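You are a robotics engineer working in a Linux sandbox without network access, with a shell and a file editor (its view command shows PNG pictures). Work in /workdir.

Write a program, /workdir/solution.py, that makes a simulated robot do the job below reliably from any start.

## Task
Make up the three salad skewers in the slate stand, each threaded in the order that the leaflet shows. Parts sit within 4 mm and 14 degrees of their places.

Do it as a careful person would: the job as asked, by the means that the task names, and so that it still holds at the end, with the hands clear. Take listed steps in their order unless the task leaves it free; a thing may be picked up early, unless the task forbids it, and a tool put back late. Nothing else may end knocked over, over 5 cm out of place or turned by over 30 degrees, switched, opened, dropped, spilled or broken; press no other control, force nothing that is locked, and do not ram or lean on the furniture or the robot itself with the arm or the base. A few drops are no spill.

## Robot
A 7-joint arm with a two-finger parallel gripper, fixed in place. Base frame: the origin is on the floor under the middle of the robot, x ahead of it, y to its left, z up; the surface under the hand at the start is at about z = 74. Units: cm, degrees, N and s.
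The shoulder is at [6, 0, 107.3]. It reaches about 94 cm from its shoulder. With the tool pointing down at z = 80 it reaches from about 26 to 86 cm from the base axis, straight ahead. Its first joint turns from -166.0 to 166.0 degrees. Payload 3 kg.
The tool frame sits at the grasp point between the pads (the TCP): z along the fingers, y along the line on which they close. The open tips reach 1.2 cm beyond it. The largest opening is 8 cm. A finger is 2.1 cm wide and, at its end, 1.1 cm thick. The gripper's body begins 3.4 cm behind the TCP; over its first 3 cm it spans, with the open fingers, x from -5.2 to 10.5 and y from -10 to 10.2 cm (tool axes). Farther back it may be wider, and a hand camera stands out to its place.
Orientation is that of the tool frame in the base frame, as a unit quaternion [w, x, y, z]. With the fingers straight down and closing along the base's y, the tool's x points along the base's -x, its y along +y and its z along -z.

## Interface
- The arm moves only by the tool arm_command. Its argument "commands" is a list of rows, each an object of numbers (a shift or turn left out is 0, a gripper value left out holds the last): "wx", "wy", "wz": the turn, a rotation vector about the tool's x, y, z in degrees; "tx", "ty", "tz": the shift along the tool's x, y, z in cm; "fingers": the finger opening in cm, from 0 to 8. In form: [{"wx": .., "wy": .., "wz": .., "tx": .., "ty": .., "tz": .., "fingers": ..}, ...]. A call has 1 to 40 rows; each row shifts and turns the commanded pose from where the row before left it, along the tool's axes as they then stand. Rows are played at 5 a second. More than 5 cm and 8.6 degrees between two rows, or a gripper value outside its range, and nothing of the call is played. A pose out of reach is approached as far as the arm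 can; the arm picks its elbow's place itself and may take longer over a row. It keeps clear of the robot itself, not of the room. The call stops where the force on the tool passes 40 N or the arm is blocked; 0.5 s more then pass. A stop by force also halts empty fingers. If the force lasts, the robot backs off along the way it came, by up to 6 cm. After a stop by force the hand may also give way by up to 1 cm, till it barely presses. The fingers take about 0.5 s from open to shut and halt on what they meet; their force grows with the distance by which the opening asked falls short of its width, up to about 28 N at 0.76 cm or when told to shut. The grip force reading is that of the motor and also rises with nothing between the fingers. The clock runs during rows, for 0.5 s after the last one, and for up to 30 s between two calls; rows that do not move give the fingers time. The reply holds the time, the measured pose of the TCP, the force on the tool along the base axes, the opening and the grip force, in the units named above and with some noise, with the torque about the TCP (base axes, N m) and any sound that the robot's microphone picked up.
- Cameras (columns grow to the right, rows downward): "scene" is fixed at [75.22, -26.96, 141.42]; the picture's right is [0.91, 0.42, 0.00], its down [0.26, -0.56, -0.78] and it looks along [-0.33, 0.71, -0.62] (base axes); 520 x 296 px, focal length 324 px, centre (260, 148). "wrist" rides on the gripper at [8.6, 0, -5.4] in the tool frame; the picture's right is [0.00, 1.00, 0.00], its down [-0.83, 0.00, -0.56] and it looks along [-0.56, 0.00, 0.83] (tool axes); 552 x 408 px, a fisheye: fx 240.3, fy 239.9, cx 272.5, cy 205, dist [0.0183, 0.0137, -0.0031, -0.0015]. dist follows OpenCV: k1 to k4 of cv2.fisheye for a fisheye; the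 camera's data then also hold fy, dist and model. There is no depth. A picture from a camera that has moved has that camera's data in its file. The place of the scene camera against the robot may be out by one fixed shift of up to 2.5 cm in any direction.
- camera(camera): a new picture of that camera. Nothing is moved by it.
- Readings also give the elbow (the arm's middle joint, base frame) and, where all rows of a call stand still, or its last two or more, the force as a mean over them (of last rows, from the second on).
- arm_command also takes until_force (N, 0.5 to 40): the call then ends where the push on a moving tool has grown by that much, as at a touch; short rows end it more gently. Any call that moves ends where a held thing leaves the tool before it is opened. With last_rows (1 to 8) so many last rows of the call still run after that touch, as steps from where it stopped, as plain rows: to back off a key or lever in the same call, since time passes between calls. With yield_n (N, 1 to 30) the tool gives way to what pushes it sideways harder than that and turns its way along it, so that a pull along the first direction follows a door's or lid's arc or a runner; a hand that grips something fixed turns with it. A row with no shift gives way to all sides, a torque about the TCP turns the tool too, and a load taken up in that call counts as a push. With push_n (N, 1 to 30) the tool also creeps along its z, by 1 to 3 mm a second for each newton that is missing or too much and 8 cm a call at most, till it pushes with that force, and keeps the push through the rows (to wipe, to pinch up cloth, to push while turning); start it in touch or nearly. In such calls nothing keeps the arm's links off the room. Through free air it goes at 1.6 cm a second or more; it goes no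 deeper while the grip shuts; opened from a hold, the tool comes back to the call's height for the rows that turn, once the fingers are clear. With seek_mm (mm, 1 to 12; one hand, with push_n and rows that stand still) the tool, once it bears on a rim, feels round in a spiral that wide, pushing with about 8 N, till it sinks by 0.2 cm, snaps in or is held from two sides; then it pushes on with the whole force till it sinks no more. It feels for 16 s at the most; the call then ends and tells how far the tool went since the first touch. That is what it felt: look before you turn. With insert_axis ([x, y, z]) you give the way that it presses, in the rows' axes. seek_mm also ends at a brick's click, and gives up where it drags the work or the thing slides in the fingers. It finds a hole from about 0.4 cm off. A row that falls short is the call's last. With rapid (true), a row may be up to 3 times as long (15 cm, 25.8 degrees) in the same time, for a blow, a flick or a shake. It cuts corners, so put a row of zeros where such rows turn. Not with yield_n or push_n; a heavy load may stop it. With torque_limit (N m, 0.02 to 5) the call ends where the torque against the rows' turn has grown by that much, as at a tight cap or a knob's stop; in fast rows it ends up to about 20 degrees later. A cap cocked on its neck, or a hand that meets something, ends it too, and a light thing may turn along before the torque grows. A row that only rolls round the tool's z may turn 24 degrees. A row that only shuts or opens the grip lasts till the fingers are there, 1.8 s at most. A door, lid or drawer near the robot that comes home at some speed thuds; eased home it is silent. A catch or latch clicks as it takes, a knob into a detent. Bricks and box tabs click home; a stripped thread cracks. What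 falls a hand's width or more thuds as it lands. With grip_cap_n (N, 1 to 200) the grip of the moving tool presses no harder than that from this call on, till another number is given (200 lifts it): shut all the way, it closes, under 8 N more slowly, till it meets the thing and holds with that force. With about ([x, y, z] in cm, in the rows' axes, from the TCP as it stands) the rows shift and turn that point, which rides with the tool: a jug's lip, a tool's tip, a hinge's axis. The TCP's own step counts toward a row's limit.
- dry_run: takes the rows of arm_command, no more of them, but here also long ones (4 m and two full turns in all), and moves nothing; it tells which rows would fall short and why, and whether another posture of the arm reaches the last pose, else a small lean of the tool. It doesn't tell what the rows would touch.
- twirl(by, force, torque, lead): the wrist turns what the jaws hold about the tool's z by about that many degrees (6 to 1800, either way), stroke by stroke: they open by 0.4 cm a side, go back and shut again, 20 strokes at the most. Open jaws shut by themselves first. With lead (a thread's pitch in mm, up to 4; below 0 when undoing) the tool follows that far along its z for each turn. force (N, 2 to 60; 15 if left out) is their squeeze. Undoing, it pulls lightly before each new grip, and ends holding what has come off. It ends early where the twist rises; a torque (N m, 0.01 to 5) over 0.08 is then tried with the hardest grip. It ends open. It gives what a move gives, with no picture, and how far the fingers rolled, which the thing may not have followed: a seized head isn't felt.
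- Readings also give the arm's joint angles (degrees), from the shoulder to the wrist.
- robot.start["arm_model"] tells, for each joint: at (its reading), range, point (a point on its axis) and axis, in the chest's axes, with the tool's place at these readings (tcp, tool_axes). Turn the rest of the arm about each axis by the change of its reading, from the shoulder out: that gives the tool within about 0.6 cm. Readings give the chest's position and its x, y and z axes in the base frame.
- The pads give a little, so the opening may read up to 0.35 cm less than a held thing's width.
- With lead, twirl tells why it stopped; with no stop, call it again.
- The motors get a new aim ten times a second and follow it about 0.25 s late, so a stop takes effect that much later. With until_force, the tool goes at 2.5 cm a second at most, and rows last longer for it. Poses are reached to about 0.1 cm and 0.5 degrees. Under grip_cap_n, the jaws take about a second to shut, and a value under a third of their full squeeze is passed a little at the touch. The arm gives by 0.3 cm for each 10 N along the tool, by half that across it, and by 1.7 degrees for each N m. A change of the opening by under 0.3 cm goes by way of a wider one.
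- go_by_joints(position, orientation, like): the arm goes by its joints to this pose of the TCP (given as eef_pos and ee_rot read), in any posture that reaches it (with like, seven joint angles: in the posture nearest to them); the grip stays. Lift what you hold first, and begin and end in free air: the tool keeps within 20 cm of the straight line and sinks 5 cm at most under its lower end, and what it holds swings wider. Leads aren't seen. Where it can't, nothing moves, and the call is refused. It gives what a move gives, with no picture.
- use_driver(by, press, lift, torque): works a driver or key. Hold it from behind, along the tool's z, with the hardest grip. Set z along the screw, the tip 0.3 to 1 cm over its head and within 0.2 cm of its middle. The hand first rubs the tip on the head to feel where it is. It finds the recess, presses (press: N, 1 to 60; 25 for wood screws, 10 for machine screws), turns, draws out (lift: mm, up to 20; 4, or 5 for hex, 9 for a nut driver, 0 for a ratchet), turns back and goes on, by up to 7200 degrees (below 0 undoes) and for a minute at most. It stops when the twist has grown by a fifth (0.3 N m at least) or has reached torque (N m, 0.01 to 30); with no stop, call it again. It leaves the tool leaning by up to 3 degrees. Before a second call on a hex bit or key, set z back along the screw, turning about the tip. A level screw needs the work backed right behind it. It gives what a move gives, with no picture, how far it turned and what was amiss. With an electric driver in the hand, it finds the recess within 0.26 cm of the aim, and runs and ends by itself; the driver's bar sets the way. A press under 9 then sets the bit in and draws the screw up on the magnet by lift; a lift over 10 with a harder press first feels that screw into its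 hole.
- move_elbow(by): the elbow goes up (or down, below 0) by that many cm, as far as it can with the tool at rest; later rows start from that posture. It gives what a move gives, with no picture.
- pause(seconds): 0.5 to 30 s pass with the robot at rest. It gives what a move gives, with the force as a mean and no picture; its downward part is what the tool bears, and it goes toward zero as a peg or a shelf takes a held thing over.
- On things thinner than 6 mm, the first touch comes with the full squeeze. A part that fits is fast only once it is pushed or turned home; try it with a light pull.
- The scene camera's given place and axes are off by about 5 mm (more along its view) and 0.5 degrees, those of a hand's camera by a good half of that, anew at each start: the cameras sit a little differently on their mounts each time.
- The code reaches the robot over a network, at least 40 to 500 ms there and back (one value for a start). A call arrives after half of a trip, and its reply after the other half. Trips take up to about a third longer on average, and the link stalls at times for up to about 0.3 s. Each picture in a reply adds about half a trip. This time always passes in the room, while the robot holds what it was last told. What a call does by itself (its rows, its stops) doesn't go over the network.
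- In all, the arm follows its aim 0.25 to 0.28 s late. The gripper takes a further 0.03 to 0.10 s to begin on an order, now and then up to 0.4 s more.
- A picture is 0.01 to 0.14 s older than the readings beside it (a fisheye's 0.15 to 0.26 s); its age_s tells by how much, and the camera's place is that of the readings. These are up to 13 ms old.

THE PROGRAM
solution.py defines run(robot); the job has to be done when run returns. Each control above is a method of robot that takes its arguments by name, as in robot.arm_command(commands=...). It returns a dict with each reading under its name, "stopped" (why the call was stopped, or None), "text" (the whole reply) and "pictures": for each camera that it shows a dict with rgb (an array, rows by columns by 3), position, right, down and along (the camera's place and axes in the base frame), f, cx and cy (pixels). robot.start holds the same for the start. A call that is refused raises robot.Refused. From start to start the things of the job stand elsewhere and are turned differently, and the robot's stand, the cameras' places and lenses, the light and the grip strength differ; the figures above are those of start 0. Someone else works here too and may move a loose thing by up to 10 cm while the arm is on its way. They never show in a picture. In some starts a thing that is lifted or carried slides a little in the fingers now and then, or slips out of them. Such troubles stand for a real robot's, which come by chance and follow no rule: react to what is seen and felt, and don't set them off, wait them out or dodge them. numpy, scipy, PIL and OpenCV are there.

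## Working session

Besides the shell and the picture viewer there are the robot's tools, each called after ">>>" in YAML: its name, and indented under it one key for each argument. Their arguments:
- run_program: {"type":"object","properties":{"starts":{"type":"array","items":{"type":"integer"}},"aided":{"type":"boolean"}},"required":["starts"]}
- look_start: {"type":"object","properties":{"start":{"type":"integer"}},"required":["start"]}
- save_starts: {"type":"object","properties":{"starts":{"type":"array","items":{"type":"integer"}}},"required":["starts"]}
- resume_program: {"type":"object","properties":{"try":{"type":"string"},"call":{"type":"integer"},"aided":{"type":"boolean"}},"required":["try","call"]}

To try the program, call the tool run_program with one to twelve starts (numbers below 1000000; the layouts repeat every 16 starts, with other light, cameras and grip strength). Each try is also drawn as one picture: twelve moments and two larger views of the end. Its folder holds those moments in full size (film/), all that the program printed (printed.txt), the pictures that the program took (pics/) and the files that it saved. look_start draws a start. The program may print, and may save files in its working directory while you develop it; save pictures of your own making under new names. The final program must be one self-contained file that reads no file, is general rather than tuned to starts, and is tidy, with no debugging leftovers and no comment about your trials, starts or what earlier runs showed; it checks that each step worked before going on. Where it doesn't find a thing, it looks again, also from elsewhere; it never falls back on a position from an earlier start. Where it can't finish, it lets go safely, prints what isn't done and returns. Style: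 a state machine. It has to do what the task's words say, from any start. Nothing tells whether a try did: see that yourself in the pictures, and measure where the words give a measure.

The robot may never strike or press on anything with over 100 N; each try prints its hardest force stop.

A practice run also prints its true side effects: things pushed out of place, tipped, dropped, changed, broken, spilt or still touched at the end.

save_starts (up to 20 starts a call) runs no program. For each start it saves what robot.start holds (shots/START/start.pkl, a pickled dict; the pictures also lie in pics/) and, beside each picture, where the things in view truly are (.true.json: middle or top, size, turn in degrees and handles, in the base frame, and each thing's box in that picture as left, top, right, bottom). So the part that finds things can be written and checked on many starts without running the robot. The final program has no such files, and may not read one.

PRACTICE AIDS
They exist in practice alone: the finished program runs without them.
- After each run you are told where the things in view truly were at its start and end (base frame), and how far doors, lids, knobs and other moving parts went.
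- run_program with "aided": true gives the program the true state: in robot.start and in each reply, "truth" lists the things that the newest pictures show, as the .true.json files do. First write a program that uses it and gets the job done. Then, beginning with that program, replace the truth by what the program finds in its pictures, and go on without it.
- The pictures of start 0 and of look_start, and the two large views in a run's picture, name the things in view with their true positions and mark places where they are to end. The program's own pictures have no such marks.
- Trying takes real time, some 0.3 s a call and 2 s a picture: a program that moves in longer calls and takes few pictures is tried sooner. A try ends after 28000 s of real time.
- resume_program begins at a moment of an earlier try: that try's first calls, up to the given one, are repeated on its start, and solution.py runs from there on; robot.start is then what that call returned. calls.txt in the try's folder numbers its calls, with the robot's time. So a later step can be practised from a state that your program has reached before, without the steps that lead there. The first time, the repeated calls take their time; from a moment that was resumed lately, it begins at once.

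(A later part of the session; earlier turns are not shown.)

```bash
cd /workdir && cat src/e_arm.py src/f_plan.py
```

```text
# ---------------------------------------------------------------- poses, reach and clearance
# A pose is (x, y, z, yaw, pitch): the fingers point down, the hand camera looks towards yaw,
# and pitch leans the fingers that way. Arrays of poses have one pose in a row.

SHOULDER = np.array([6.0, 0.0, 107.3])
UPPER_ARM, FOREARM = 32.7, 39.3
WRIST_BACK, WRIST_ASIDE = 20.7, 8.8
NEAREST, REACH, FULL_STRETCH = 24.0, 70.5, 72.0     # from the shoulder to the wrist
YAW_RANGE = (-95.0, 185.0)          # counted from the direction in which the arm points
CLEAR_Z = COUNTER_Z + 30.0          # at which the hand is above all things
CAMERA_PLACE = np.array([8.6, 0.0, -5.4])
CAMERA_SIGHT = unit([-0.56, 0.0, 0.83])

BODY_BALLS = np.array(
    [(0, y, -6.7, 3.3) for y in span(7, 2.33)]
    + [(x, y, -4.4, 1.0) for x in (-1.2, 1.2) for y in span(9, 1.5)]
    + [(x, 0, z, 1.8) for x in (-3.5, 4, 6.3, 8.8) for z in (-5.6, -8.0)]
    + [(0, 0, z, 4.7) for z in (-12, -16, -20)])


def pose(position, yaw, pitch=0.0):
    position = np.asarray(position, float)
    angles = [np.broadcast_to(a, position.shape[:-1])[..., None] for a in (yaw, pitch)]
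    return np.concatenate([position, *angles], -1)


def raised(poses, height):
    return poses + height * np.eye(5)[2]


def tool_axes(yaw, pitch):
    yaw, pitch = np.broadcast_arrays(np.asarray(yaw, float), np.radians(pitch))
    y = heading(yaw + 90)
    z = heading(yaw) * np.sin(pitch)[..., None] - UP * np.cos(pitch)[..., None]
    return np.stack([np.cross(y, z), y, z], -1)


def pose_with(point, target, yaw, pitch):
    """The poses that bring a point of the tool frame to a target."""
    offset = (tool_axes(yaw, pitch) @ np.asarray(point, float)[..., None])[..., 0]
    return unwound(pose(target - offset, yaw, pitch))


def azimuth(poses):
    return np.degrees(np.arctan2(poses[..., 1] - SHOULDER[1], poses[..., 0] - SHOULDER[0]))


def unwound(poses):
    """The same poses, with the yaw at which the last joint is nearest the middle of its range."""
    middle = azimuth(poses) + np.mean(YAW_RANGE)
    return pose(poses[..., :3], middle + wrap(poses[..., 3] - middle), poses[..., 4])


def wrist_of(poses):
    """The wrist's place, and the forearm's dip below the level, with the elbow up."""
    z = tool_axes(poses[..., 3], poses[..., 4])[..., 2]
    flange = poses[..., :3] - WRIST_BACK * z
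    inward = -heading(azimuth(flange))
    wrist = flange + WRIST_ASIDE * unit(inward - z * (inward * z).sum(-1, keepdims=True))
    length = norm(wrist - SHOULDER)
    cosine = (FOREARM ** 2 + length ** 2 - UPPER_ARM ** 2) / (2 * FOREARM * length)
    dip = np.arccos(np.clip(cosine, -1, 1)) + np.arcsin((SHOULDER - wrist)[..., 2] / length)
    return wrist, np.degrees(dip) + 12


def stretch(poses):
    return norm(wrist_of(poses)[0] - SHOULDER)


def wrist_bend(poses):
    """The angle by which the hand points further down than the forearm; the wrist can flip over near 0."""
    wrist, dip = wrist_of(poses)
    z = tool_axes(poses[..., 3], poses[..., 4])[..., 2]
    return np.degrees(np.arctan2(-z[..., 2], (z * heading(azimuth(wrist))).sum(-1))) - dip


def reachable(poses):
    length, turned = stretch(poses), poses[..., 3] - azimuth(poses)
    return ((length > NEAREST) & (length < FULL_STRETCH) & (wrist_bend(poses) > 3)
            & (turned > YAW_RANGE[0]) & (turned < YAW_RANGE[1]))


def within_reach(poses, slack=1.5):
    """The same poses, moved in or out if they are at or beyond an end of the arm's reach."""
    length = stretch(poses)
    excess = length - np.clip(length, NEAREST + slack, REACH - slack)
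    return pose(poses[..., :3] - 1.05 * excess[..., None] * heading(azimuth(poses)), poses[..., 3], poses[..., 4])


def looking_at(target, yaw, pitch, distance):
    return within_reach(pose_with(CAMERA_PLACE + distance * CAMERA_SIGHT, target, yaw, pitch))


def finger_points(*openings):
    """Points on the fingers, as balls without a radius; each opening may be an array."""
    thickness = {1.2: 1.1, 0.0: 1.2, -1.5: 1.9, -3.0: 2.6}
    shut = np.array([(x, side * out * thick, z, 0.0) for side in (-1, 1) for x in (-1.05, 0, 1.05)
                     for z, thick in thickness.items() for out in (0.001, 1)])
    apart = np.sign(shut) * [0, 0.5, 0, 0]
    return np.concatenate([shut + apart * np.asarray(opening)[..., None, None] for opening in openings], -2)


def ball_clearance(centres, radii, solids, floor=COUNTER_Z):
    room = centres[..., 2] - floor - radii
    low, high = centres.reshape(-1, 3).min(0), centres.reshape(-1, 3).max(0)
    for solid in solids:
        if solid.distance((low + high) / 2) < norm(high - low) / 2 + np.max(radii) + 3:
            room = np.minimum(room, solid.distance(centres) - radii)
    return room.min(-1)


def tool_clearance(poses, balls, solids, floor=COUNTER_Z):
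    """The least distance from balls (x, y, z, radius) of the tool frame to the floor and the solids."""
    centres = poses[:, None, :3] + balls[..., :3] @ tool_axes(poses[:, 3], poses[:, 4]).transpose(0, 2, 1)
    return ball_clearance(centres, balls[..., 3], solids, floor)


def body_clearance(poses, solids):
    """The same for the gripper's body, the camera, the wrist and the forearm."""
    wrist, dip = wrist_of(poses)
    dip = np.radians(dip)[:, None]
    back = UP * np.sin(dip) - heading(azimuth(wrist)) * np.cos(dip)
    side = heading(azimuth(wrist) + 90)
    centres = np.stack([wrist + a * back + b * side for a in (0, 6, 12, 20) for b in (-7, -2.5, 2.5, 7)], 1)
    return np.minimum(tool_clearance(poses, BODY_BALLS, solids), ball_clearance(centres, 5.3, solids))


def poses_between(a, b, step, turn_step):
    """Poses from a (left out) to b; the first and the last step are short."""
    n = int(np.ceil(max(norm((b - a)[:3]) / step, norm((b - a)[3:]) / turn_step, 1e-6)))
    shares = np.r_[0.5, np.ones(n - 1), 0.5] if n > 1 else np.ones(1)
    return a + (b - a) * (np.cumsum(shares) / shares.sum())[:, None]


# ---------------------------------------------------------------- the robot

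class Trouble(Exception):
    """A step did not work out."""


class Arm:
    def __init__(self, robot):
        self.robot = robot
        self.mount = np.zeros(6)
        self.read(robot.start)

    def read(self, reply):
        w, x, y, z = reply["ee_rot"]
        self.position = np.array(reply["eef_pos"], float)
        self.axes = Rotation.from_quat([x, y, z, w]).as_matrix()
        self.gap = reply["finger_gap"]
        self.joints = np.array(reply["joint angles"], float)
        expected = azimuth(self.position) - self.joints[6]
        yaw = expected + wrap(bearing(self.axes[:, 1]) - 90 - expected)
        pitch = np.degrees(np.arctan2(self.axes[:, 2] @ heading(yaw), -self.axes[2, 2]))
        self.pose = pose(self.position, yaw, pitch)

    def play(self, rows, **options):
        """Play rows; gives the reason if they were stopped."""
        for first in range(0, len(rows), 40):
            reply = self.robot.arm_command(commands=rows[first:first + 40], **options)
            self.read(reply)
            if reply["stopped"]:
                return reply["stopped"]
        return None

    def rows_along(self, way, step=4.6, turn_step=8.0):
        rows, position, axes = [], self.position, self.axes
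        for a, b in zip([self.pose, *way], way):
            for p in poses_between(a, b, step, turn_step):
                next_axes = tool_axes(p[3], p[4])
                spin = np.degrees(Rotation.from_matrix(axes.T @ next_axes).as_rotvec())
                spin *= min(1.0, 1.06 * turn_step / (norm(spin) + 1e-9))
                values = np.r_[(p[:3] - position) @ axes, spin]
                rows.append(dict(zip(("tx", "ty", "tz", "wx", "wy", "wz"), map(float, values))))
                position, axes = p[:3], axes @ turn(spin)
        return rows

    def follow(self, way, step=4.6, opening=None):
        rows = self.rows_along(way, step) + [{"tx": 0.0}] * 2
        if opening is not None:
            rows[0]["fingers"] = float(opening)
        stopped = self.play(rows)
        if stopped:
            raise Trouble(f"a move was stopped: {stopped}")
        if norm((self.pose - way[-1]) / [1.5, 1.5, 1.5, 3, 3]) > 1:
            raise Trouble("a move fell short")

    def can_follow(self, way):
        return "would fall short" not in self.robot.dry_run(commands=self.rows_along(way, 15.0, 25.0)[:40])

    def shift(self, by, step=2.0, **options):
        """Go straight without turning; gives the reason if it was stopped."""
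        n = int(np.ceil(norm(by) / step + 1e-6))
        row = dict(zip(("tx", "ty", "tz"), map(float, by @ self.axes / n)))
        return self.play([row] * n, **options)

    def rise(self, z):
        """Go straight up to a height, as far as the arm can."""
        if self.position[2] < z:
            self.shift((z - self.position[2]) * UP)

    def raise_elbow(self):
        """Bring the elbow back on top if it has swung aside."""
        if abs(self.joints[2]) > 25:
            with contextlib.suppress(self.robot.Refused):
                self.read(self.robot.move_elbow(by=20))

    def untwist(self):
        """Take up the plain posture, high over the counter, if the wrist or the shoulder has flipped over."""
        if max(abs(self.joints[2]), abs(self.joints[4])) > 100:
            self.rise(CLEAR_Z)
            yaw = float(azimuth(self.pose))
            x, y, z, w = Rotation.from_matrix(tool_axes(yaw, 0.0)).as_quat().tolist()
            self.read(self.robot.go_by_joints(position=at_height(SHOULDER + 42 * heading(yaw), CLEAR_Z).tolist(),
                                              orientation=[w, x, y, z], like=[yaw, -15, 0, 140, 0, 55, 0]))

    def place(self, point):
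        """Where a point of the tool frame is now."""
        return self.position + self.axes @ point

    def in_world(self, thing):
        return moved(thing, self.position, self.axes)

    def in_hand(self, thing):
        """A thing in the tool frame, centred between the fingers."""
        middle = (thing.middle - self.position) @ self.axes
        return replace(thing, middle=middle * [1, 0, 1], axes=self.axes.T @ thing.axes)

    def trim(self, target, point=np.zeros(3), within=0.05):
        """Bring a point of the tool frame exactly to a target close by."""
        for _ in range(7):
            error = target - self.place(point)
            if norm(error[:2]) < within and abs(error[2]) < 2 * within:
                return
            if self.shift(error, 0.5):
                raise Trouble("the hand met something")

    def grip(self, opening, force=200):
        self.play([{"fingers": float(opening)}, {"tx": 0.0}, {"tx": 0.0}], grip_cap_n=force)

    def look(self):
        return View(self.robot.camera(camera="wrist")["pictures"]["wrist"], self.mount, self.gap)


# ---------------------------------------------------------------- what is known of the counter

class Scene:
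    def __init__(self):
        self.stand = self.board = self.holder = self.leaflet = None
        self.spare = []                     # skewers in the holder
        self.planted = [None] * 3           # skewers in the stand, from the left
        self.stacks = [[], [], []]          # the pieces on each of them
        self.approved = [False] * 3         # whether each was seen to be complete and upright
        self.loose = []                     # pieces that lie about

    def is_mapped(self):
        return all((self.stand, self.board, self.holder, self.leaflet))

    def socket(self, index):
        return replace(self.stand, top=self.stand.point((index - 1) * SOCKET_PITCH))

    def seat(self, index, name):
        """Where the next piece comes to rest on a skewer."""
        length = HANDLE_LENGTH + sum(piece.kind.height for piece in self.stacks[index]) + KINDS[name].height / 2
        return Piece(name, self.planted[index].point(length), turn(self.stand.yaw * UP))

    def screens(self):
        """What can hide a piece that lies about."""
        blocks = [block.solid(0.3) for block in (self.stand, self.holder) if block]
        stacked = [piece.solid() for stack in self.stacks for piece in stack]
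        return blocks + stacked + ([self.leaflet] if self.leaflet else [])

    def things(self, without=None):
        """All that stands on the counter but the board."""
        rods = [skewer.solid() for skewer in self.spare + self.planted if skewer and skewer is not without]
        return self.screens() + rods + [piece for piece in self.loose if piece.doubt < 0.42 and piece is not without]

    def solids(self, without=None):
        return self.things(without) + ([self.board.solid(np.array([0.25, 0.25, 0.0]))] if self.board else [])

    def note(self, seen):
        """Add pieces that a close look shows for the first time; the stand's reflection looks like an olive."""
        for piece in seen:
            known = any(old.name == piece.name and norm(old.middle - piece.middle) < 1.5 for old in self.loose)
            mirrored = piece.name == "olive" and min(self.stand.outside(piece.middle), self.holder.outside(piece.middle)) < 4
            if piece.doubt < 0.4 and not known and not mirrored:
                self.loose.append(replace(piece, tries=1))

    def make_room(self, piece):
        """Correct the rough places of neighbours that seem to overlap a measured piece."""
        for other in self.loose:
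            apart, least = at_height(other.middle - piece.middle, 0), other.kind.radius + piece.kind.radius
            if other is not piece and norm(apart) < least:
                other.middle = other.middle + unit(apart) * (least - norm(apart))

    def rested(self, piece):
        """Where a measured piece is if it doesn't reach into the counter or the board."""
        points = piece.surface()
        floor = np.where(self.board.outside(points) < -0.3, self.board.top[2], COUNTER_Z)
        return piece.middle + np.clip((floor - points[:, 2]).max(), 0, 0.3) * UP

    def spot(self, views, middle, half):
        found = spot_pieces(views, middle, self.stand.yaw, half, self.board, self.screens())
        return [Piece(name, place, doubt=1 - score) for name, place, score in found]


# ---------------------------------------------------------------- plans

YAWS = np.arange(0, 360, 15.0)
PITCH_RANGE = (-50.0, 30.0)         # in which the fingertips reach the counter before the body does
THREADING_PITCH = (-26.0, 6.0)      # at which the camera sees both the held piece's bore and the rod
RIGHTS_ITSELF = 14.0                # a piece that is set down leaning by no more than this


def route(here, goal, solids, load):
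    """Up, across and down, as low as is clear; None if there is no such way."""
    for z in np.arange(max(here[2], goal[2]), 114, 2.0):
        a, b = (within_reach(raised(p, z - p[2]), 0) for p in (here, goal))
        line = np.linspace(a, b, 9)
        direct = np.allclose(within_reach(line, 0), line, atol=0.2) and wrist_bend(line).min() > 2
        way = [a, b] if direct else [a, *within_reach(pose(line[::2, :3], line[::2, 3]), 4), b]
        path = np.vstack([way[0], *(poses_between(p, q, 1.5, 6) for p, q in zip(way, way[1:]))])
        if min(body_clearance(path, solids).min(), tool_clearance(path, load, solids).min()) > 1.2:
            return [p for p, q in zip(way + [goal], [here] + way) if norm(p - q) > 0.01] or [goal]
    return None


def strain(poses, here, solids):
    """The cost of poses for long turns, tight room and a stretched arm; infinite where they are no good."""
    room, length = body_clearance(poses, solids), stretch(poses)
    cost = (np.abs(poses[:, 3] - here[3]) / 200 + 2 * ramp(room, 2.0, 0.3) + ramp(wrist_bend(poses), 15, 3)
            + ramp(length, REACH - 3, REACH) + 8 * ramp(length, REACH, FULL_STRETCH))
    return np.where(reachable(poses) & (room > 0.3), cost, np.inf)


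def ranked(poses, costs, count=8):
    """The indices of the cheapest poses that differ from each other."""
    costs, best = costs.copy(), []
    while len(best) < count and len(costs) and np.isfinite(costs.min()):
        best.append(costs.argmin())
        costs[norm((poses - poses[best[-1]]) / [3, 3, 3, 10, 4]) < 1] = np.inf
    return best


def lookouts(scene, here, target, taken):
    """Poses for a close look at a target, best first, from other sides than the views taken."""
    poses = np.vstack([looking_at(target, YAWS, pitch, distance)
                       for pitch, distance in ((20, 15), (5, 13), (-10, 15), (-25, 15), (20, 24), (0, 26), (-20, 26))])
    axes = tool_axes(poses[:, 3], poses[:, 4])
    eyes = poses[:, :3] + axes @ CAMERA_PLACE
    sight = unit(target - eyes)
    steepness = 0.78 if len(taken) < 2 else 0.62
    cost = strain(poses, here, scene.solids()) + norm(target - eyes) / 4 + 10 * np.abs(sight[:, 2] + steepness)
    if taken:
        sides = np.array([bearing(target - view.origin) for view in taken])
        apart = np.abs(wrap(np.degrees(np.arctan2(sight[:, 1], sight[:, 0]))[:, None] - sides)).min(1)
        cost += np.where(apart < 90, ((90 - apart) / 30) ** 2, (apart - 90) / 20)
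    hidden = [any(screen.hides(target - 0.7 * UP, eye) for screen in scene.screens()) for eye in eyes]
    clear = (tool_clearance(poses, finger_points(8), scene.solids()) > 1.5) & (body_clearance(poses, scene.solids()) > 1.5)
    seen_at = (sight[:, None] @ axes)[:, 0]
    off_centre = np.degrees(norm(seen_at - CAMERA_SIGHT))
    cost[~clear | (seen_at[:, 0] < -0.68) | (off_centre > 28)] = np.inf
    return poses[ranked(poses, cost + off_centre / 15 + 10 * np.array(hidden))]


@dataclass
class Grasp:
    pose: np.ndarray
    opening: float
    put_pitch: float        # at which the piece is set down first; NaN if it can go straight to its skewer


def fingertip_drop(pitch):
    """How far the fingertips reach below the TCP."""
    return 1.2 * np.cos(np.radians(pitch)) + 1.05 * np.abs(np.sin(np.radians(pitch)))


def grasp_yaws(piece):
    if piece.kind.shape == "cube":
        level = piece.axes[:, np.abs(piece.axes[2]).argmin()]
        return bearing(level) + np.arange(0, 360, 90.0)
    if piece.tilt < 8:
        return YAWS
    return bearing(piece.bore) + (YAWS if piece.kind.shape == "ball" else np.arange(0, 360, 90.0))


def grasps(scene, here, piece):
    """Ways to take a piece, best first: to thread it, to set it upright, or only to get it into the open."""
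    kind = piece.kind
    has_flanks = kind.shape == "cube" or (kind.shape == "disc" and piece.tilt < 8)
    deepest = 0.65 + kind.height / 2 if has_flanks else 1.0
    yaw, play, pitch, x, z = combinations(grasp_yaws(piece), (1.2, 0.6), np.arange(PITCH_RANGE[0], PITCH_RANGE[1] + 1, 5),
                                          span(0.6, 0.2), np.arange(0, deepest + 0.01, 0.1))
    place = np.stack([x, 0 * x, z], -1)
    poses = pose_with(place, piece.middle, yaw, pitch)
    width = piece.width(heading(yaw + 90))
    bore = piece.bore @ tool_axes(yaw, pitch)
    put = np.clip(upright_pitch(bore), *PITCH_RANGE)
    lean = np.degrees(np.arccos(np.minimum(np.abs((tool_axes(yaw, put)[:, 2] * bore).sum(1)), 1)))
    fall = fingertip_drop(put) + 0.1 - kind.height / 2 + (tool_axes(yaw, put)[:, 2] * place).sum(1)
    direct = (piece.tilt < 8) & (pitch > THREADING_PITCH[0]) & (pitch < THREADING_PITCH[1])
    rights = lean < RIGHTS_ITSELF
    put = np.select([direct, rights], [np.nan, put], pitch)
    cost = np.select([direct, rights], [np.abs(pitch + 5) / 15, 8 + lean / 3 + 8 * np.maximum(fall, 0)], 24 + np.abs(pitch) / 15)
    cost += 2 * (z + np.abs(x) - play) + 6 * np.maximum(z - 1, 0) + 6 * np.maximum(np.abs(x) - 0.4, 0)
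    cost += np.abs(poses[:, 3] - here[3]) / 200
    usable = (reachable(poses) & (width < 2 * kind.radius + 0.25)
              & (poses[:, 2] - fingertip_drop(pitch) > piece.surface()[:, 2].min() - 0.1))

    things, solids = scene.things(without=piece), scene.solids(without=piece)
    totals = np.full(len(cost), np.inf)
    order = np.flatnonzero(usable)[cost[usable].argsort()]
    for first in range(0, len(order), 300):
        part = order[first:first + 300]
        if cost[part[0]] > totals.min() + 1:
            break
        fingers = finger_points(width[part], width[part] + play[part])
        free = tool_clearance(poses[part], fingers, solids) > 0.12
        if free.any():
            part, aside = part[free], tool_clearance(poses[part[free]], fingers[free], things, floor=0.0)
            totals[part] = cost[part] + 5 * ramp(aside, 1.0, 0.1) + strain(poses[part], here, solids)
    return [Grasp(poses[i], width[i] + play[i], put[i]) for i in ranked(poses, totals)]


def resting_poses(scene, here, held, pitch):
    """Poses that set a held piece down on an open part of the board, best first."""
    u, v, yaw = combinations(span(10, 2.5), span(10, 2.5), YAWS)
    spots = scene.board.point(u[:, None], v[:, None])
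    depth = -(held.surface() @ tool_axes(0.0, pitch)[2]).min()
    poses = pose_with(held.middle, spots, yaw, pitch)
    poses[:, 2] = scene.board.top[2] + max(depth, fingertip_drop(pitch) + 0.05)
    room = ball_clearance(spots[:, None] + UP, 0.0, scene.things(), floor=0.0)
    cost = (strain(poses, here, scene.solids()) + 6 * ramp(room, 7, 2) + ramp(scene.board.outside(spots), -8, -4)
            + np.abs(norm((spots - SHOULDER)[:, :2]) - 55) / 6)
    cost[tool_clearance(poses, finger_points(2, 6), scene.things(), floor=0.0) < 1.0] = np.inf
    return poses[ranked(poses, cost)]


def threading_depth(scene, level, seat):
    """How far a piece can be led down from the pose at which its lower face is level with the tip."""
    depths = np.arange(seat.kind.height + 0.8, TIP_Z - seat.middle[2] + seat.kind.height / 2 - 0.3, 0.1)
    clear = body_clearance(np.array([raised(level, -depth) for depth in depths]), scene.solids()) > 0.5
    return depths[max(np.cumprod(clear).sum() - 1, 0)]
```

```bash
cd /workdir && cat src/g_job.py
```

```text
# ---------------------------------------------------------------- the job

FOOD_GRIP = 10                      # N
TOUCH = 2.5                         # N
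EMPTY_GAP = 0.08                    # fingers that shut further hold nothing
HOVER = 1.3                         # over a socket or a tip, before feeling for it
MOST_LEAN = 0.25                    # of a finished skewer's top piece from its socket
MOST_TROUBLES = 10                  # on the way to one skewer or piece
MOST_STATES = 400
STAND_LOOKS = ((-80, 0, 25.5), (-40, -30, 25), (0, -25, 25), (70, -10, 25), (130, 0, 25.5))    # yaw, pitch, distance
SURVEY_LOOKS = ((-19, 0, 97, 70, 0), (-22, 4, 97, 0, 0), (-14, -3, 97, 0, 0), (0, 8, 100, 0, -10),
                (16, -2, 100, 0, 0), (18, 12, 100, 0, -10), (34, 10, 100, 0, -10), (34, -4, 100, 0, 0),
                (46, 4, 100, 0, -10))                           # along and across the stand, z, yaw, pitch
SOCKET_SEARCH = ((0, 0, 0), (0.15, 0, 0), (-0.15, 0, 0), (0, 0.12, 0), (0, -0.12, 0), (0, 0, 10), (0, 0, -10),
                 (0.3, 0, 0), (-0.3, 0, 0), (0, 0, 20), (0, 0, -20), (0.45, 0, 0), (-0.45, 0, 0))
BORE_SEARCH = ((0, 0, 0), (0.17, 0, 0), (-0.17, 0, 0), (0, 0.15, 0), (0, -0.15, 0), (0.34, 0, 0),
               (-0.34, 0, 0))                                   # both: shift ahead, shift to the left, twist
ROD_IN_VIEW = np.array([1.5, 0.0, 4.5])                         # a tip's place in the tool frame for a look


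class Job:
    """A state machine: each state is a method that gives the next state, or raises Trouble."""

    def __init__(self, robot):
        self.robot = robot
        self.arm = Arm(robot)
        self.scene = Scene()
        self.socket = 0             # that is worked on
        self.target = None          # the piece that is worked on
        self.held = None            # a piece or a skewer, in the tool frame
        self.put_pitch = 0.0        # at which the held piece can be set down
        self.slot = None            # of the holder, from which the held skewer came
        self.troubles = 0

    def run(self):
        state = self.find_stand
        for _ in range(MOST_STATES):
            try:
                state = state()
            except (Trouble, self.robot.Refused) as trouble:
                print(f"{state.__name__}: {trouble}")
                self.troubles += 1
                state = self.recover
            if state is None or self.troubles > MOST_TROUBLES + (3 if self.held else 0):
                break
        self.finish()

    # ------------------------------------------------------------ moving and looking

    def go(self, goals, above=0.0, openings=None):
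        """Go to the first of these poses that the arm can reach, or stop above it; gives its index."""
        arm = self.arm
        arm.raise_elbow()
        for index, goal in enumerate(goals):
            opening = None if openings is None else openings[index]
            load = finger_points(arm.gap, opening or arm.gap)
            if self.held:
                load = np.vstack([load, self.held.balls()])
            way = route(arm.pose, raised(goal, above), self.scene.solids(), load)
            if way and arm.can_follow(way + [goal]):
                arm.follow(way, opening=opening)
                return index
        raise Trouble("no free way for the arm")

    def look_from(self, goals):
        self.go(goals, openings=None if self.held else [8.0] * len(goals))
        return self.arm.look()

    def free_poses(self, poses, extra_cost=0.0):
        return poses[ranked(poses, strain(poses, self.arm.pose, self.scene.solids()) + extra_cost)]

    def rod_views(self, skewer, row_yaw, pitches, variation):
        """Two views of a standing skewer: first slantwise, then square to its row."""
        for sides in (np.array([35, 145, 215, 325]) + variation, np.array([90, 270])):
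            yaw, pitch = combinations(row_yaw + sides, np.array(pitches, float))
            wanted = pose_with(ROD_IN_VIEW, skewer.tip, yaw, pitch)
            poses = within_reach(wanted)
            cost = np.abs(pitch) / 15 + norm(poses - wanted) + np.abs(wrap(yaw - azimuth(poses))) / 100
            yield self.look_from(self.free_poses(poses, cost))

    def look_at_rod(self, skewer, row_yaw, bare_from=HANDLE_LENGTH + 0.5, pitches=(0, -15, 15)):
        """Measure a standing skewer; gives it, or None, and the last view."""
        stacked = [piece.solid() for stack in self.scene.stacks for piece in stack]
        for variation in (0, -25):
            views, screens = [], []
            for view in self.rod_views(skewer, row_yaw, pitches, variation):
                views.append(view)
                screens.append(stacked + ([self.arm.in_world(self.held).solid()] if self.held else []))
            measured = measure_skewer(views, skewer, bare_from, screens)
            if measured:
                break
        return measured, views[-1]

    def lower(self, depth, step):
        """Go down till the hand rests on something; gives how far it went."""
        start = self.arm.position[2]
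        for _ in range(5):
            z = self.arm.position[2]
            rest = z - (start - depth)
            if rest < 0.2 or not self.arm.shift(-rest * UP, step, until_force=TOUCH) or z - self.arm.position[2] < 0.12:
                break
        return start - self.arm.position[2]

    def lower_to(self, goal, step):
        """Go down to a pose from above it; gives how far short of it the hand stays."""
        self.arm.trim(at_height(goal, self.arm.position[2]), within=0.08)
        depth = self.arm.position[2] - goal[2]
        return depth - self.lower(depth, step)

    def feel_in(self, point, target, pitch, hops, depth, enough):
        """Lower a point of the held thing onto a target, hop by hop, till it sinks in; tells whether it did."""
        yaw = self.arm.pose[3]
        for ahead, left, twist in hops:
            aim = target + HOVER * UP + ahead * heading(yaw) + left * heading(yaw + 90)
            self.arm.follow([pose_with(point, aim, yaw + twist, pitch)], step=1.0)
            self.arm.trim(aim, point)
            sunk = self.lower(HOVER + depth, 0.17) - HOVER
            LOG("feel", float(ahead), float(left), float(twist), sunk, depth)
            if sunk > enough:
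                return True
            self.lift(sunk + HOVER)
        return False

    def hover_skewer(self, slot):
        """Bring the held skewer upright over a slot, with its handle along it; gives the hand's pitch."""
        pitch = upright_pitch(self.held.axes[:, 2])
        yaws = slot.yaw - bearing(tool_axes(0.0, pitch) @ self.held.axes[:, 0]) + np.array([0, 180])
        self.go(self.free_poses(pose_with(self.held.foot, slot.top, yaws, pitch)), above=6.0)
        return pitch

    def stick_in(self, slot, pitch):
        if not self.feel_in(self.held.foot, slot.top, pitch, SOCKET_SEARCH, slot.top[2] - FOOT_Z, enough=1.1):
            raise Trouble("the handle doesn't find its slot")
        self.let_go(2.5, 5.0)

    def lift(self, height):
        self.arm.follow([raised(self.arm.pose, height)], step=1.5)

    def let_go(self, opening, height):
        self.arm.grip(opening, FOOD_GRIP)
        self.held = None
        self.lift(height)

    # ------------------------------------------------------------ states: finding the things

    def wide_views(self):
        yield self.arm.look()
        yield View(self.robot.camera(camera="scene")["pictures"]["scene"])
        for yaw in (45, 70, 20, 95, -5, -30, -55, -80):
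            yield self.look_from([pose(at_height(45 * heading(yaw), CLEAR_Z), yaw)])

    def find_stand(self):
        z = COUNTER_Z + PLATE_HEIGHT
        stand = next(filter(None, (find_stand(view, z) for view in self.wide_views())), None)
        if not stand:
            raise Trouble("the stand doesn't show")
        front = stand.yaw + 90 + 5 * self.troubles
        views = [self.look_from([looking_at(stand.top, front, 0, 30)])]
        stand = find_stand(views[0], z) or stand
        for yaw, pitch, distance in STAND_LOOKS:
            views.append(self.look_from([looking_at(stand.top, front + yaw, pitch, distance)]))
        result = calibrate(views, stand)
        if not result:
            raise Trouble("the stand's sockets don't show plainly")
        self.arm.mount, self.scene.stand = result
        return self.survey

    def survey(self):
        scene, stand = self.scene, self.scene.stand
        front = stand.yaw + 90 + 5 * self.troubles
        views = [self.look_from([within_reach(unwound(pose(at_height(stand.point(u, v), z), front + yaw, pitch)))])
                 for u, v, z, yaw, pitch in SURVEY_LOOKS]
        if None in scene.planted:
            scene.holder = find_block(views[:4], stand.point(-23, 5), stand.yaw + 90, (14, 14, 90), HOLDER_SIZE)
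            scene.spare = [Skewer.standing(scene.holder.point(k * HOLDER_PITCH), scene.holder.along)
                           for k in (-1, 0, 1) if scene.holder]
        scene.leaflet = find_leaflet(views[1:2] + views[3:6], stand.point(9, 29), stand.yaw) or scene.leaflet
        scene.board = find_block(views[2:], stand.point(33, 4), stand.yaw, (13, 13, 30), BOARD_SIZE) or scene.board
        if not scene.is_mapped():
            raise Trouble("the holder, the leaflet or the board doesn't show")
        scene.loose = scene.spot(views, stand.point(15, 13), (50, 29))
        LOG("survey", [(piece.name, round(piece.doubt, 2)) for piece in scene.loose])
        return self.choose

    def choose(self):
        scene = self.scene
        if None in scene.planted:
            self.socket = scene.planted.index(None)
            return self.take_skewer
        heights = [len(stack) for stack in scene.stacks]
        if min(heights) < len(LAYERS):
            self.socket = heights.index(min(heights))
            name = LAYERS[min(heights)][self.socket]
            candidates = [piece for piece in scene.loose if piece.name == name]
            if not candidates:
                raise Trouble(f"no {name} is in sight")
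            self.target = min(candidates, key=lambda piece: piece.doubt + 0.2 * piece.tries)
            return self.find_piece
        if False in scene.approved:
            self.socket = scene.approved.index(False)
            return self.inspect
        return None

    # ------------------------------------------------------------ states: a skewer

    def take_skewer(self):
        arm, scene = self.arm, self.scene
        if not scene.spare:
            raise Trouble("no skewer shows in the holder")
        guess = min(scene.spare, key=lambda skewer: norm(skewer.tip - SHOULDER))
        skewer, _ = self.look_at_rod(guess, scene.holder.yaw)
        if not skewer:
            scene.spare.remove(guess)
            return self.take_skewer
        yaw, pitch = combinations(scene.holder.yaw + ROD_FACET * np.array([-1, 1, 15, 17]), np.arange(-35, 11, 5.0))
        poses = self.free_poses(pose_with(np.zeros(3), skewer.point(SKEWER_LENGTH - 1.7), yaw, pitch), np.abs(pitch) / 10)
        goal = poses[self.go(poses, above=4.0, openings=[2.0] * len(poses))]
        if self.lower_to(goal, 0.5) > 0.4:
            raise Trouble("the hand met something over the holder")
        arm.trim(goal[:3])
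        arm.grip(0.0)
        scene.spare.remove(guess)
        if not EMPTY_GAP < arm.gap < 0.6:
            raise Trouble("the fingers missed the skewer")
        self.held, self.slot = arm.in_hand(skewer), replace(scene.holder, top=at_height(skewer.foot, scene.holder.top[2]))
        self.lift(5.0)
        return self.plant_skewer

    def plant_skewer(self):
        arm, socket = self.arm, self.scene.socket(self.socket)
        pitch = self.hover_skewer(socket)
        view = arm.look()
        pixel = plate_pixel(view, self.scene.stand, self.socket)
        if pixel is None or norm(view.on_level(pixel, socket.top[2]) - socket.top) > 0.3:
            raise Trouble("the socket isn't where it was")
        held = measure_held_skewer(view.relative_to(arm.position, arm.axes), self.held)
        if not held:
            raise Trouble("the held skewer doesn't show")
        LOG("skewer", self.held.foot, held.foot - self.held.foot, held.tip - self.held.tip)
        self.held = held
        self.stick_in(socket, pitch)
        return self.check_skewer

    def return_skewer(self):
        self.stick_in(self.slot, self.hover_skewer(self.slot))
        return self.survey if any(self.scene.planted) else self.find_stand

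    def check_skewer(self):
        scene = self.scene
        scene.planted[self.socket] = Skewer.standing(scene.socket(self.socket).top, scene.stand.along)
        scene.planted[self.socket], _ = self.look_at_rod(scene.planted[self.socket], scene.stand.yaw)
        if not scene.planted[self.socket]:
            raise Trouble("the skewer doesn't stand in its socket")
        self.troubles = 0
        return self.choose

    # ------------------------------------------------------------ states: a piece

    def find_piece(self):
        scene, guess = self.scene, self.target
        guess.tries += 1
        views = []
        for count in (2, 4):
            while len(views) < count:
                views.append(self.look_from(lookouts(scene, self.arm.pose, guess.middle, views)))
            seen = scene.spot(views, guess.middle, (12, 12))
            near = [piece for piece in seen if piece.name == guess.name and norm(piece.middle - guess.middle) < 2]
            piece = near and measure_upright(views, guess.name, near[0].middle)
            if piece or not near:
                break
        else:
            piece = measure_tilted(views, guess.name, near[0].middle)
        scene.note(seen)
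        if not near:
            scene.loose.remove(guess)
            LOG("gone", guess.name, guess.middle)
            return self.choose
        if not piece:
            raise Trouble(f"can't tell how the {guess.name} lies")
        guess.middle, guess.axes, guess.doubt = scene.rested(piece), piece.axes, 0.0
        scene.make_room(guess)
        LOG("piece", guess.name, guess.middle, guess.tilt, len(views), bore_evidence(views, piece))
        return self.take_piece

    def take_piece(self):
        arm, scene, piece = self.arm, self.scene, self.target
        options = grasps(scene, arm.pose, piece)
        grasp = options[self.go([g.pose for g in options], above=4.0, openings=[g.opening for g in options])]
        LOG("grasp", grasp.pose, grasp.opening, grasp.put_pitch)
        view = arm.look()
        if outline_match(view, piece, edge_pixels(view, piece, 0.35)) < 0.3:
            raise Trouble(f"the {piece.name} has moved")
        if self.lower_to(grasp.pose, 0.4) > 0.3:
            raise Trouble(f"the fingers met something beside the {piece.name}")
        held = arm.in_hand(piece)
        arm.grip(0.0, FOOD_GRIP)
        if abs(arm.gap + 0.1 - held.width(np.eye(3)[1])) > 0.4:
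            arm.grip(grasp.opening, FOOD_GRIP)
            raise Trouble(f"the fingers missed the {piece.name}")
        self.held, self.put_pitch = held, grasp.put_pitch
        scene.loose.remove(piece)
        self.lift(3.0)
        return self.thread if np.isnan(grasp.put_pitch) else self.set_down

    def set_down(self):
        arm, scene = self.arm, self.scene
        pitch = upright_pitch(self.held.bore) if np.isnan(self.put_pitch) else self.put_pitch
        poses = resting_poses(scene, arm.pose, self.held, pitch)
        goal = poses[self.go(poses, above=3.0)]
        LOG("put", goal)
        if self.lower_to(goal, 0.25) > 1.0:
            scene.loose.append(replace(arm.in_world(self.held), middle=at_height(goal, scene.board.top[2] + 1)))
            raise Trouble("the board isn't clear there")
        self.target = arm.in_world(self.held)
        scene.loose.append(self.target)
        self.let_go(arm.gap + 1.5, 4.0)
        if self.target.tries > 6:
            raise Trouble(f"the {self.target.name} won't stand upright")
        return self.find_piece

    def thread(self):
        arm, scene, socket = self.arm, self.scene, self.socket
        name, height = self.held.name, self.held.kind.height
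        bare_from = HANDLE_LENGTH + 0.3 + sum(piece.kind.height for piece in scene.stacks[socket])
        skewer, view = self.look_at_rod(scene.planted[socket], scene.stand.yaw, bare_from, [upright_pitch(self.held.bore)])
        held = measure_held(view.relative_to(arm.position, arm.axes), self.held)
        if not skewer or not held:
            raise Trouble(f"the rod or the held {name} doesn't show")
        LOG("rod", skewer.tip - scene.socket(socket).top, "held", self.held.middle, held.middle - self.held.middle, np.degrees(Rotation.from_matrix(held.axes @ self.held.axes.T).as_rotvec()))
        scene.planted[socket], self.held = skewer, held
        mouth, pitch = held.middle + held.bore * height / 2, upright_pitch(held.bore)
        depth = threading_depth(scene, pose_with(mouth, skewer.tip, arm.pose[3], pitch), scene.seat(socket, name))
        if not self.feel_in(mouth, skewer.tip, pitch, BORE_SEARCH, depth, enough=height):
            raise Trouble(f"the tip doesn't find the bore of the {name}")
        self.target = held
        self.let_go(arm.gap + 2.0, TIP_Z + 4 - arm.position[2])
        return self.check_piece

    def check_piece(self):
        scene = self.scene
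        seat = scene.seat(self.socket, self.target.name)
        share = coverage(self.arm.look(), seat)
        LOG("check", share)
        if share < 0.5:
            views = self.rod_views(scene.planted[self.socket], scene.stand.yaw, (0, -15, 15), 0)
            if min([coverage(view, seat) for view in views]) < 0.4:
                raise Trouble(f"the {seat.name} isn't on its skewer")
        scene.stacks[self.socket].append(seat)
        self.troubles = 0
        return self.choose

    # ------------------------------------------------------------ states: a finished skewer

    def inspect(self):
        """The top piece is at its height only if all below it are there, and over the socket only if the rod is upright."""
        scene, socket = self.scene, self.scene.socket(self.socket)
        top, skewer = scene.stacks[self.socket][-1], scene.planted[self.socket]
        views = list(self.rod_views(skewer, socket.yaw, (0, -15, 15), -10 * (self.troubles % 3)))
        top = measure_upright(views, top.name, top.middle, with_bore=False)
        if not top or abs(top.middle[2] - scene.stacks[self.socket][-1].middle[2]) > 0.5:
            raise Trouble("the top piece isn't at its height")
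        lean = (top.middle - socket.top) @ socket.across
        LOG("inspect", top.name, float((top.middle - socket.top) @ socket.along), float(lean), float(top.middle[2] - scene.stacks[self.socket][-1].middle[2]))
        if abs(lean) > MOST_LEAN + 0.03 * self.troubles:
            self.troubles += 1
            return self.straighten
        scene.approved[self.socket] = True
        self.troubles = 0
        return self.choose

    def straighten(self):
        """Pinch the tip of a skewer that leans in its socket, so that it stands on its handle again."""
        socket = self.scene.socket(self.socket)
        tip = at_height(socket.top, TIP_Z - 0.2)
        poses = self.free_poses(pose_with(np.zeros(3), tip, socket.yaw + ROD_FACET * np.array([-1, 1, 15, 17]), 0.0))
        goal = poses[self.go(poses, above=3.5, openings=[3.5] * len(poses))]
        if self.lower_to(goal, 0.4) > 0.4:
            raise Trouble("the hand met something over the skewer")
        self.arm.trim(goal[:3])
        self.arm.grip(0.0, FOOD_GRIP / 2)
        self.let_go(2.5, 4.0)
        return self.inspect

    # ------------------------------------------------------------ after a trouble, and the end

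    def recover(self):
        arm, scene = self.arm, self.scene
        arm.play([{"tx": 0.0}] * 5)
        slipped = self.held and arm.gap < EMPTY_GAP
        if slipped or not self.held and arm.gap < 1:
            self.held = None
            arm.grip(2.5)
        arm.rise(TIP_Z + 4)
        arm.untwist()
        if isinstance(self.held, Skewer):
            return self.plant_skewer if self.troubles % 2 else self.return_skewer
        if self.held:
            return self.set_down
        if not scene.stand:
            return self.find_stand
        return self.survey if slipped or self.troubles % 2 == 0 or not scene.is_mapped() else self.choose

    def finish(self):
        with contextlib.suppress(Trouble, self.robot.Refused):
            if self.held:
                self.lower(self.arm.position[2] - COUNTER_Z, 0.5)
                self.arm.grip(min(self.arm.gap + 2.0, 8.0))
            self.arm.rise(CLEAR_Z)
        for index, side in enumerate(("left", "middle", "right")):
            missing = ["the skewer"] * (not self.scene.planted[index])
            missing += [layer[index] for layer in LAYERS[len(self.scene.stacks[index]):]]
            if missing:
                print(f"Not done: the {side} socket lacks {', '.join(missing)}.")
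            elif not self.scene.approved[index]:
                print(f"Not done: the {side} skewer could not be confirmed complete and upright.")
        if all(self.scene.approved):
            print("The three skewers are made up.")


def run(robot):
    Job(robot).run()
```

```bash
cd /workdir && cat src/d_fine.py
```

```text
# ---------------------------------------------------------------- the exact lie of a piece

EDGE_RAYS = 60


@dataclass(eq=False)
class Piece:
    """A piece of food; the last column of axes runs along its bore."""
    name: str
    middle: np.ndarray
    axes: np.ndarray = field(default_factory=lambda: np.eye(3))
    doubt: float = 0.0              # that it is there at all, from 0 to 1
    tries: int = 0

    @property
    def kind(self):
        return KINDS[self.name]

    @property
    def bore(self):
        return self.axes[:, 2] * (1 if self.axes[2, 2] >= 0 else -1)

    @property
    def tilt(self):
        return float(np.degrees(np.arccos(min(self.bore[2], 1.0))))

    def surface(self):
        return self.middle + surface_points(self.kind) @ self.axes.T

    def width(self, direction):
        return np.ptp(direction @ self.surface().T, axis=-1)

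    def solid(self):
        kind = self.kind
        return Solid(self.middle, self.axes, np.array([kind.radius, kind.radius, kind.height / 2]))

    def distance(self, points):
        q = (points - self.middle) @ self.axes
        radius = norm(surface_points(self.kind)[:, :2]).max()
        d = np.stack([norm(q[..., :2]) - radius, np.abs(q[..., 2]) - self.kind.height / 2], -1)
        return norm(np.maximum(d, 0)) + np.minimum(d.max(-1), 0)

    def balls(self):
        return np.r_[self.middle, norm(surface_points(self.kind)).max()][None]

    def changed(self, by):
        return replace(self, middle=self.middle + by[:3], axes=turn(by[3:]) @ self.axes)


@functools.lru_cache
def surface_points(kind):
    if kind.shape == "cube":
        return np.array(list(itertools.product((-1, 1), repeat=3))) * kind.radius
    levels = np.array([-1, 1] if kind.shape == "disc" else [-1, -0.8, -0.55, -0.28, 0, 0.28, 0.55, 0.8, 1])
    radii = np.sqrt(kind.radius ** 2 - (kind.radius ** 2 - kind.end_radius ** 2) * levels ** 2)
    return np.vstack([r * heading(np.arange(0, 360, 15.0)) + level * kind.height / 2 * UP
                      for r, level in zip(radii, levels)])


def upright_pitch(axis):
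    """The pitch of the hand at which a line with this direction in the tool frame is upright."""
    return wrap(np.degrees(np.arctan2(axis[..., 0], axis[..., 2])), 180)


def axes_along(bore):
    side = unit(np.cross(bore, [0.62, 0.78, 0.09]))
    return np.stack([side, np.cross(bore, side), bore], -1)


def outside_outline(view, piece, pixels):
    """How many pixels each of these pixels lies outside the piece's outline in a view."""
    corners = view.project(piece.surface())
    corners = corners[cv2.convexHull(corners.astype(np.float32), returnPoints=False)[:, 0]]
    sides = unit(np.roll(corners, -1, 0) - corners)
    normals = np.c_[sides[:, 1], -sides[:, 0]]
    return (pixels @ normals.T - (corners * normals).sum(1)).max(1)


def edge_pixels(view, piece, leeway):
    """The piece's edge as the view shows it, within so many cm of the outline that is expected."""
    middle = view.project(piece.middle)
    per_cm = view.focal[0] / norm(piece.middle - view.origin)
    radii = np.arange(0, (1.8 * piece.kind.radius + leeway) * per_cm + 6, 0.5)
    rays = heading(np.arange(EDGE_RAYS) * 360.0 / EDGE_RAYS)[:, None, :2]
    pixels = middle + rays * radii[:, None]
    tint = read_pixels(view.tint(piece.name), pixels)
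    colour = np.log(read_pixels(view.rgb, pixels) + 25)
    step = norm(ndimage.gaussian_filter1d(colour, 1.2, axis=1, order=1))
    inner, outer = (ndimage.uniform_filter1d(np.roll(tint, shift, 1), 5, axis=1) for shift in (5, -5))
    near = np.abs(outside_outline(view, piece, pixels.reshape(-1, 2))).reshape(tint.shape) < leeway * per_cm
    strength = step * inner * (1 - 0.85 * outer) * near
    peak = strength.argmax(1)
    weights = (np.abs(np.arange(len(radii)) - peak[:, None]) <= 3) * step ** 2
    found = middle + rays[:, 0] * ((weights @ radii) / (weights.sum(1) + 1e-12))[:, None]
    return found[(strength.max(1) > 0.03) & view.shows_pixels(found)]


def bore_contrast(view, mouths, normals):
    """How much darker than all around it a view is at places where a bore may open."""
    ring = heading(np.arange(0, 360, 30.0))
    marks = np.vstack([0.38 * ring, 0.11 * ring[::2]])
    shade = np.log(view.sample(mouths[..., None, :] + marks @ np.swapaxes(axes_along(normals), -1, -2), view.hsv[2]) + 8)
    return shade[..., :12].reshape(shade.shape[:-1] + (4, 3)).mean(-1).min(-1) - shade[..., 12:].mean(-1)


def facing_end(view, piece):
    """The mouth of the bore that is turned to the camera, its direction, and how squarely it is."""
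    facing = piece.bore @ unit(view.origin - piece.middle)
    normal = piece.bore * np.sign(facing)
    return piece.middle + normal * piece.kind.height / 2, normal, abs(facing)


def bore_pixel(view, piece, leeway=0.35):
    """Where the bore's mouth shows, or None."""
    mouth, normal, facing = facing_end(view, piece)
    if facing < 0.25:
        return None
    u, v = grid(span(leeway, 0.035), span(leeway, 0.035))
    points = mouth + np.concatenate([u, v], -1) @ axes_along(normal)[:, :2].T
    contrast = bore_contrast(view, points, normal)
    if contrast.max() < 0.08:
        return None
    weights = np.maximum(contrast - 0.6 * contrast.max(), 0)
    return view.project(np.tensordot(weights, points, 2) / weights.sum())


def fitted(piece, views, edges, mouths, trust):
    """The piece moved to match edges and mouths; trust is how far each of its six values may be off."""
    def errors(x):
        moved = piece.changed(x * trust)
        parts = [outside_outline(view, moved, edge) / 1.2 for view, edge in zip(views, edges)]
        parts += [np.tile(view.project(facing_end(view, moved)[0]) - uv, 4) / 0.8
                  for view, uv in zip(views, mouths) if uv is not None]
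        return np.concatenate(parts + [x])

    trust = np.asarray(trust, float)
    fit = least_squares(errors, np.zeros(6), loss="cauchy", max_nfev=30, ftol=1e-4)
    return piece.changed(fit.x * trust), fit.cost


def likely_bore(views, piece):
    """The direction from a round piece's middle in which the views show a mouth most plainly."""
    k = np.arange(3000) + 0.5
    z = 1 - 2 * k / len(k)
    normals = heading(137.508 * k) * np.sqrt(1 - z * z)[:, None] + z[:, None] * UP
    scores = 0.0
    for view in views:
        facing = normals @ unit(view.origin - piece.middle)
        ends = normals * np.sign(facing)[:, None]
        contrast = bore_contrast(view, piece.middle + ends * piece.kind.height / 2, ends)
        scores = scores + np.clip(contrast - 0.1, -0.1, 0.5) * ramp(np.abs(facing), 0.15, 0.4)
    return normals[scores.argmax()]


def outline_match(view, piece, edge):
    """The share of a piece's outline along which the view shows its edge."""
    return (np.abs(outside_outline(view, piece, edge)) < 1.6).sum() / EDGE_RAYS


def bore_evidence(views, piece):
    """From below 0 (views that face the bore show none) to 1 for each view that shows it plainly."""
    total = 0.0
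    for view in views:
        mouth, normal, facing = facing_end(view, piece)
        if facing > 0.2:
            total += (np.clip(bore_contrast(view, mouth, normal), 0, 0.3) - 0.05) * 4 * ramp(facing, 0.2, 0.5)
    return total


def best_fit(views, starts, edges, trust, with_bore=False):
    results = []
    for start in starts:
        mouths = [bore_pixel(view, start) if with_bore else None for view in views]
        piece, cost = fitted(start, views, edges, mouths, trust)
        results.append((cost - (15 * bore_evidence(views, piece) if with_bore else 0), piece))
    return min(results, key=lambda result: result[0])[1]


def measure_upright(views, name, place, with_bore=True):
    """The piece near a place, if it stands with its bore upright; else None."""
    trust = (1, 1, 0.5, 0.01, 0.01, 45)
    starts = [Piece(name, place, turn(yaw * UP)) for yaw in ((0, 30, 60) if name == "cheese" else (0,))]
    piece = best_fit(views, starts, [edge_pixels(view, starts[0], 1.0) for view in views], trust)
    edges = [edge_pixels(view, piece, 0.35) for view in views]
    piece = best_fit(views, [piece], edges, trust, with_bore)
    match = np.mean([outline_match(view, piece, edge) for view, edge in zip(views, edges)])
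    if not with_bore:
        LOG("top match", float(match))
        return piece if match > 0.4 else None
    return piece if match > 0.62 and bore_evidence(views, piece) > 0.6 * len(views) else None


def measure_tilted(views, name, place):
    """The piece near a place, however it lies; None if the views show no such piece."""
    trust = (1, 1, 0.5, 45, 45, 45)
    flat = [turn(yaw * UP) for yaw in ((0, 30, 60) if name == "cheese" else (0,))]
    leaning = [turn(tilt * heading(yaw)) for tilt, yaws in ((90, range(0, 180, 45)), (40, range(0, 360, 90)))
               for yaw in yaws]
    edges = [edge_pixels(view, Piece(name, place), 1.3) for view in views]
    piece = best_fit(views, [Piece(name, place, axes) for axes in flat + leaning], edges, trust)
    edges = [edge_pixels(view, piece, 0.35) for view in views]
    piece = best_fit(views, [piece], edges, trust)
    if name == "cheese":
        guesses = [np.roll(piece.axes, k, 1) for k in range(3)]
    else:
        guesses = [piece.axes, axes_along(likely_bore(views, piece))]
    piece = best_fit(views, [Piece(name, piece.middle, axes) for axes in guesses], edges, trust, with_bore=True)
    match = np.mean([outline_match(view, piece, edge) for view, edge in zip(views, edges)])
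    return piece if match > 0.55 else None


def measure_held(view, piece):
    """A held piece, which may have slid along its bore, as a view in the tool's frame shows it; or None."""
    origin, level = np.zeros(3), turn(upright_pitch(piece.bore) * np.eye(3)[1])
    view, piece = view.relative_to(origin, level), moved(piece, origin, level.T)
    slid = [replace(piece, middle=piece.middle + slide * UP) for slide in np.arange(-0.1, 1.25, 0.1)]
    piece = max(slid, key=lambda guess: coverage(view, guess, 0.95) + outline_match(view, guess, edge_pixels(view, guess, 0.3)))
    piece, _ = fitted(piece, [view], [edge_pixels(view, piece, 0.3)], [bore_pixel(view, piece)], (0, 0.3, 0.3, 0, 0, 2))
    return moved(piece, origin, level) if coverage(view, piece) > 0.4 else None


def coverage(view, piece, scale=0.7):
    """The share of the view's pixels inside a piece's outline that have its colour."""
    points = piece.middle + scale * (piece.surface() - piece.middle)
    return float(view.sample(points, view.tint(piece.name)).mean())


# ---------------------------------------------------------------- skewers

@dataclass(eq=False)
class Skewer:
    """The first column of axes runs across the flat handle, the last from the handle to the tip."""
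    middle: np.ndarray
    axes: np.ndarray

    @classmethod
    def between(cls, foot, tip, flat):
        up = unit(tip - foot)
        flat = unit(flat - up * (flat @ up))
        return cls((foot + tip) / 2, np.stack([flat, np.cross(up, flat), up], -1))

    @classmethod
    def standing(cls, place, flat):
        return cls.between(at_height(place, FOOT_Z), at_height(place, TIP_Z), flat)

    def point(self, from_foot):
        return self.middle + (from_foot - SKEWER_LENGTH / 2) * self.axes[:, 2]

    @property
    def foot(self):
        return self.point(0.0)

    @property
    def tip(self):
        return self.point(SKEWER_LENGTH)

    def solid(self):
        return Solid(self.middle, self.axes, np.array([0.3, 0.3, SKEWER_LENGTH / 2]))

    def balls(self):
        return np.array([np.r_[self.point(length), 0.7] for length in np.arange(0.5, SKEWER_LENGTH)])


def rod_likeness(strip, radius):
    """For each pixel: how much an upright bar around it differs from both sides and has an edge on each."""
    def beside(image, shift):
        return np.roll(image, -shift, 1), np.roll(image, shift, 1)

    differs = np.minimum(*(norm(strip - side) for side in beside(strip, radius + 8)))
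    edge = np.tanh(norm(ndimage.gaussian_filter(strip, (1.5, 1.5, 0), order=(0, 1, 0))) / 1.5)
    edged = np.mean(beside(edge, radius), 0) - np.mean(beside(edge, radius + 8), 0)
    return (ndimage.uniform_filter1d(np.tanh(differs / 20), 2 * radius + 1, axis=1) + edged) / 2


def rod_offsets(view, skewer, bare_from, screens):
    """A direction across the view, and how far that way the rod's foot and tip lie; None if no rod shows."""
    cell = 0.025
    side = unit(np.cross(skewer.axes[:, 2], view.origin - skewer.tip))
    lengths = np.arange(bare_from, SKEWER_LENGTH - 0.7, 0.1)
    line = skewer.point(lengths[:, None])
    seen = view.shows(line)
    for screen in screens:
        seen &= ~screen.hides(line, view.origin)
    if seen.sum() < 10:
        return None
    across = span(1.8, cell)
    strip = view.sample(line[seen, None] + across[:, None] * side, smooth=True)
    bar = rod_likeness(strip, round(ROD_RADIUS / cell))
    foot, tip = grid(span(0.6, 0.05), span(1.2, cell))
    columns = (foot + (tip - foot) * lengths[seen] / SKEWER_LENGTH - across[0]) / cell
    scores = ndimage.map_coordinates(bar, np.broadcast_arrays(np.arange(len(bar)), columns), order=1).mean(-1)
    scores = scores - np.median(scores) - 0.25 * foot[..., 0] ** 2
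    if scores.max() < 0.15:
        return None
    weights = np.maximum(scores - 0.9 * scores.max(), 0)[..., None]
    return side, np.array([(weights * end).sum() for end in (foot, tip)]) / weights.sum()


def measure_skewer(views, skewer, bare_from, screens):
    """A standing skewer as two views from different sides show it; None if one of them doesn't."""
    for _ in range(2):
        found = [rod_offsets(view, skewer, bare_from, hiding) for view, hiding in zip(views, screens)]
        if any(f is None for f in found):
            return None
        sides, offsets = (np.array(column) for column in zip(*found))
        foot, tip = np.c_[np.linalg.lstsq(sides[:, :2], offsets, rcond=None)[0].T, np.zeros(2)]
        skewer = Skewer.between(skewer.foot + foot, skewer.tip + tip, skewer.axes[:, 0])
    return skewer


def measure_held_skewer(view, skewer):
    """A held skewer as a view in the tool's frame shows it; None if it doesn't."""
    found = rod_offsets(view, skewer, 0.5, ())
    if not found:
        return None
    side, (foot, tip) = found
    return Skewer.between(skewer.foot + foot * side, skewer.tip + tip * side, skewer.axes[:, 0])
```

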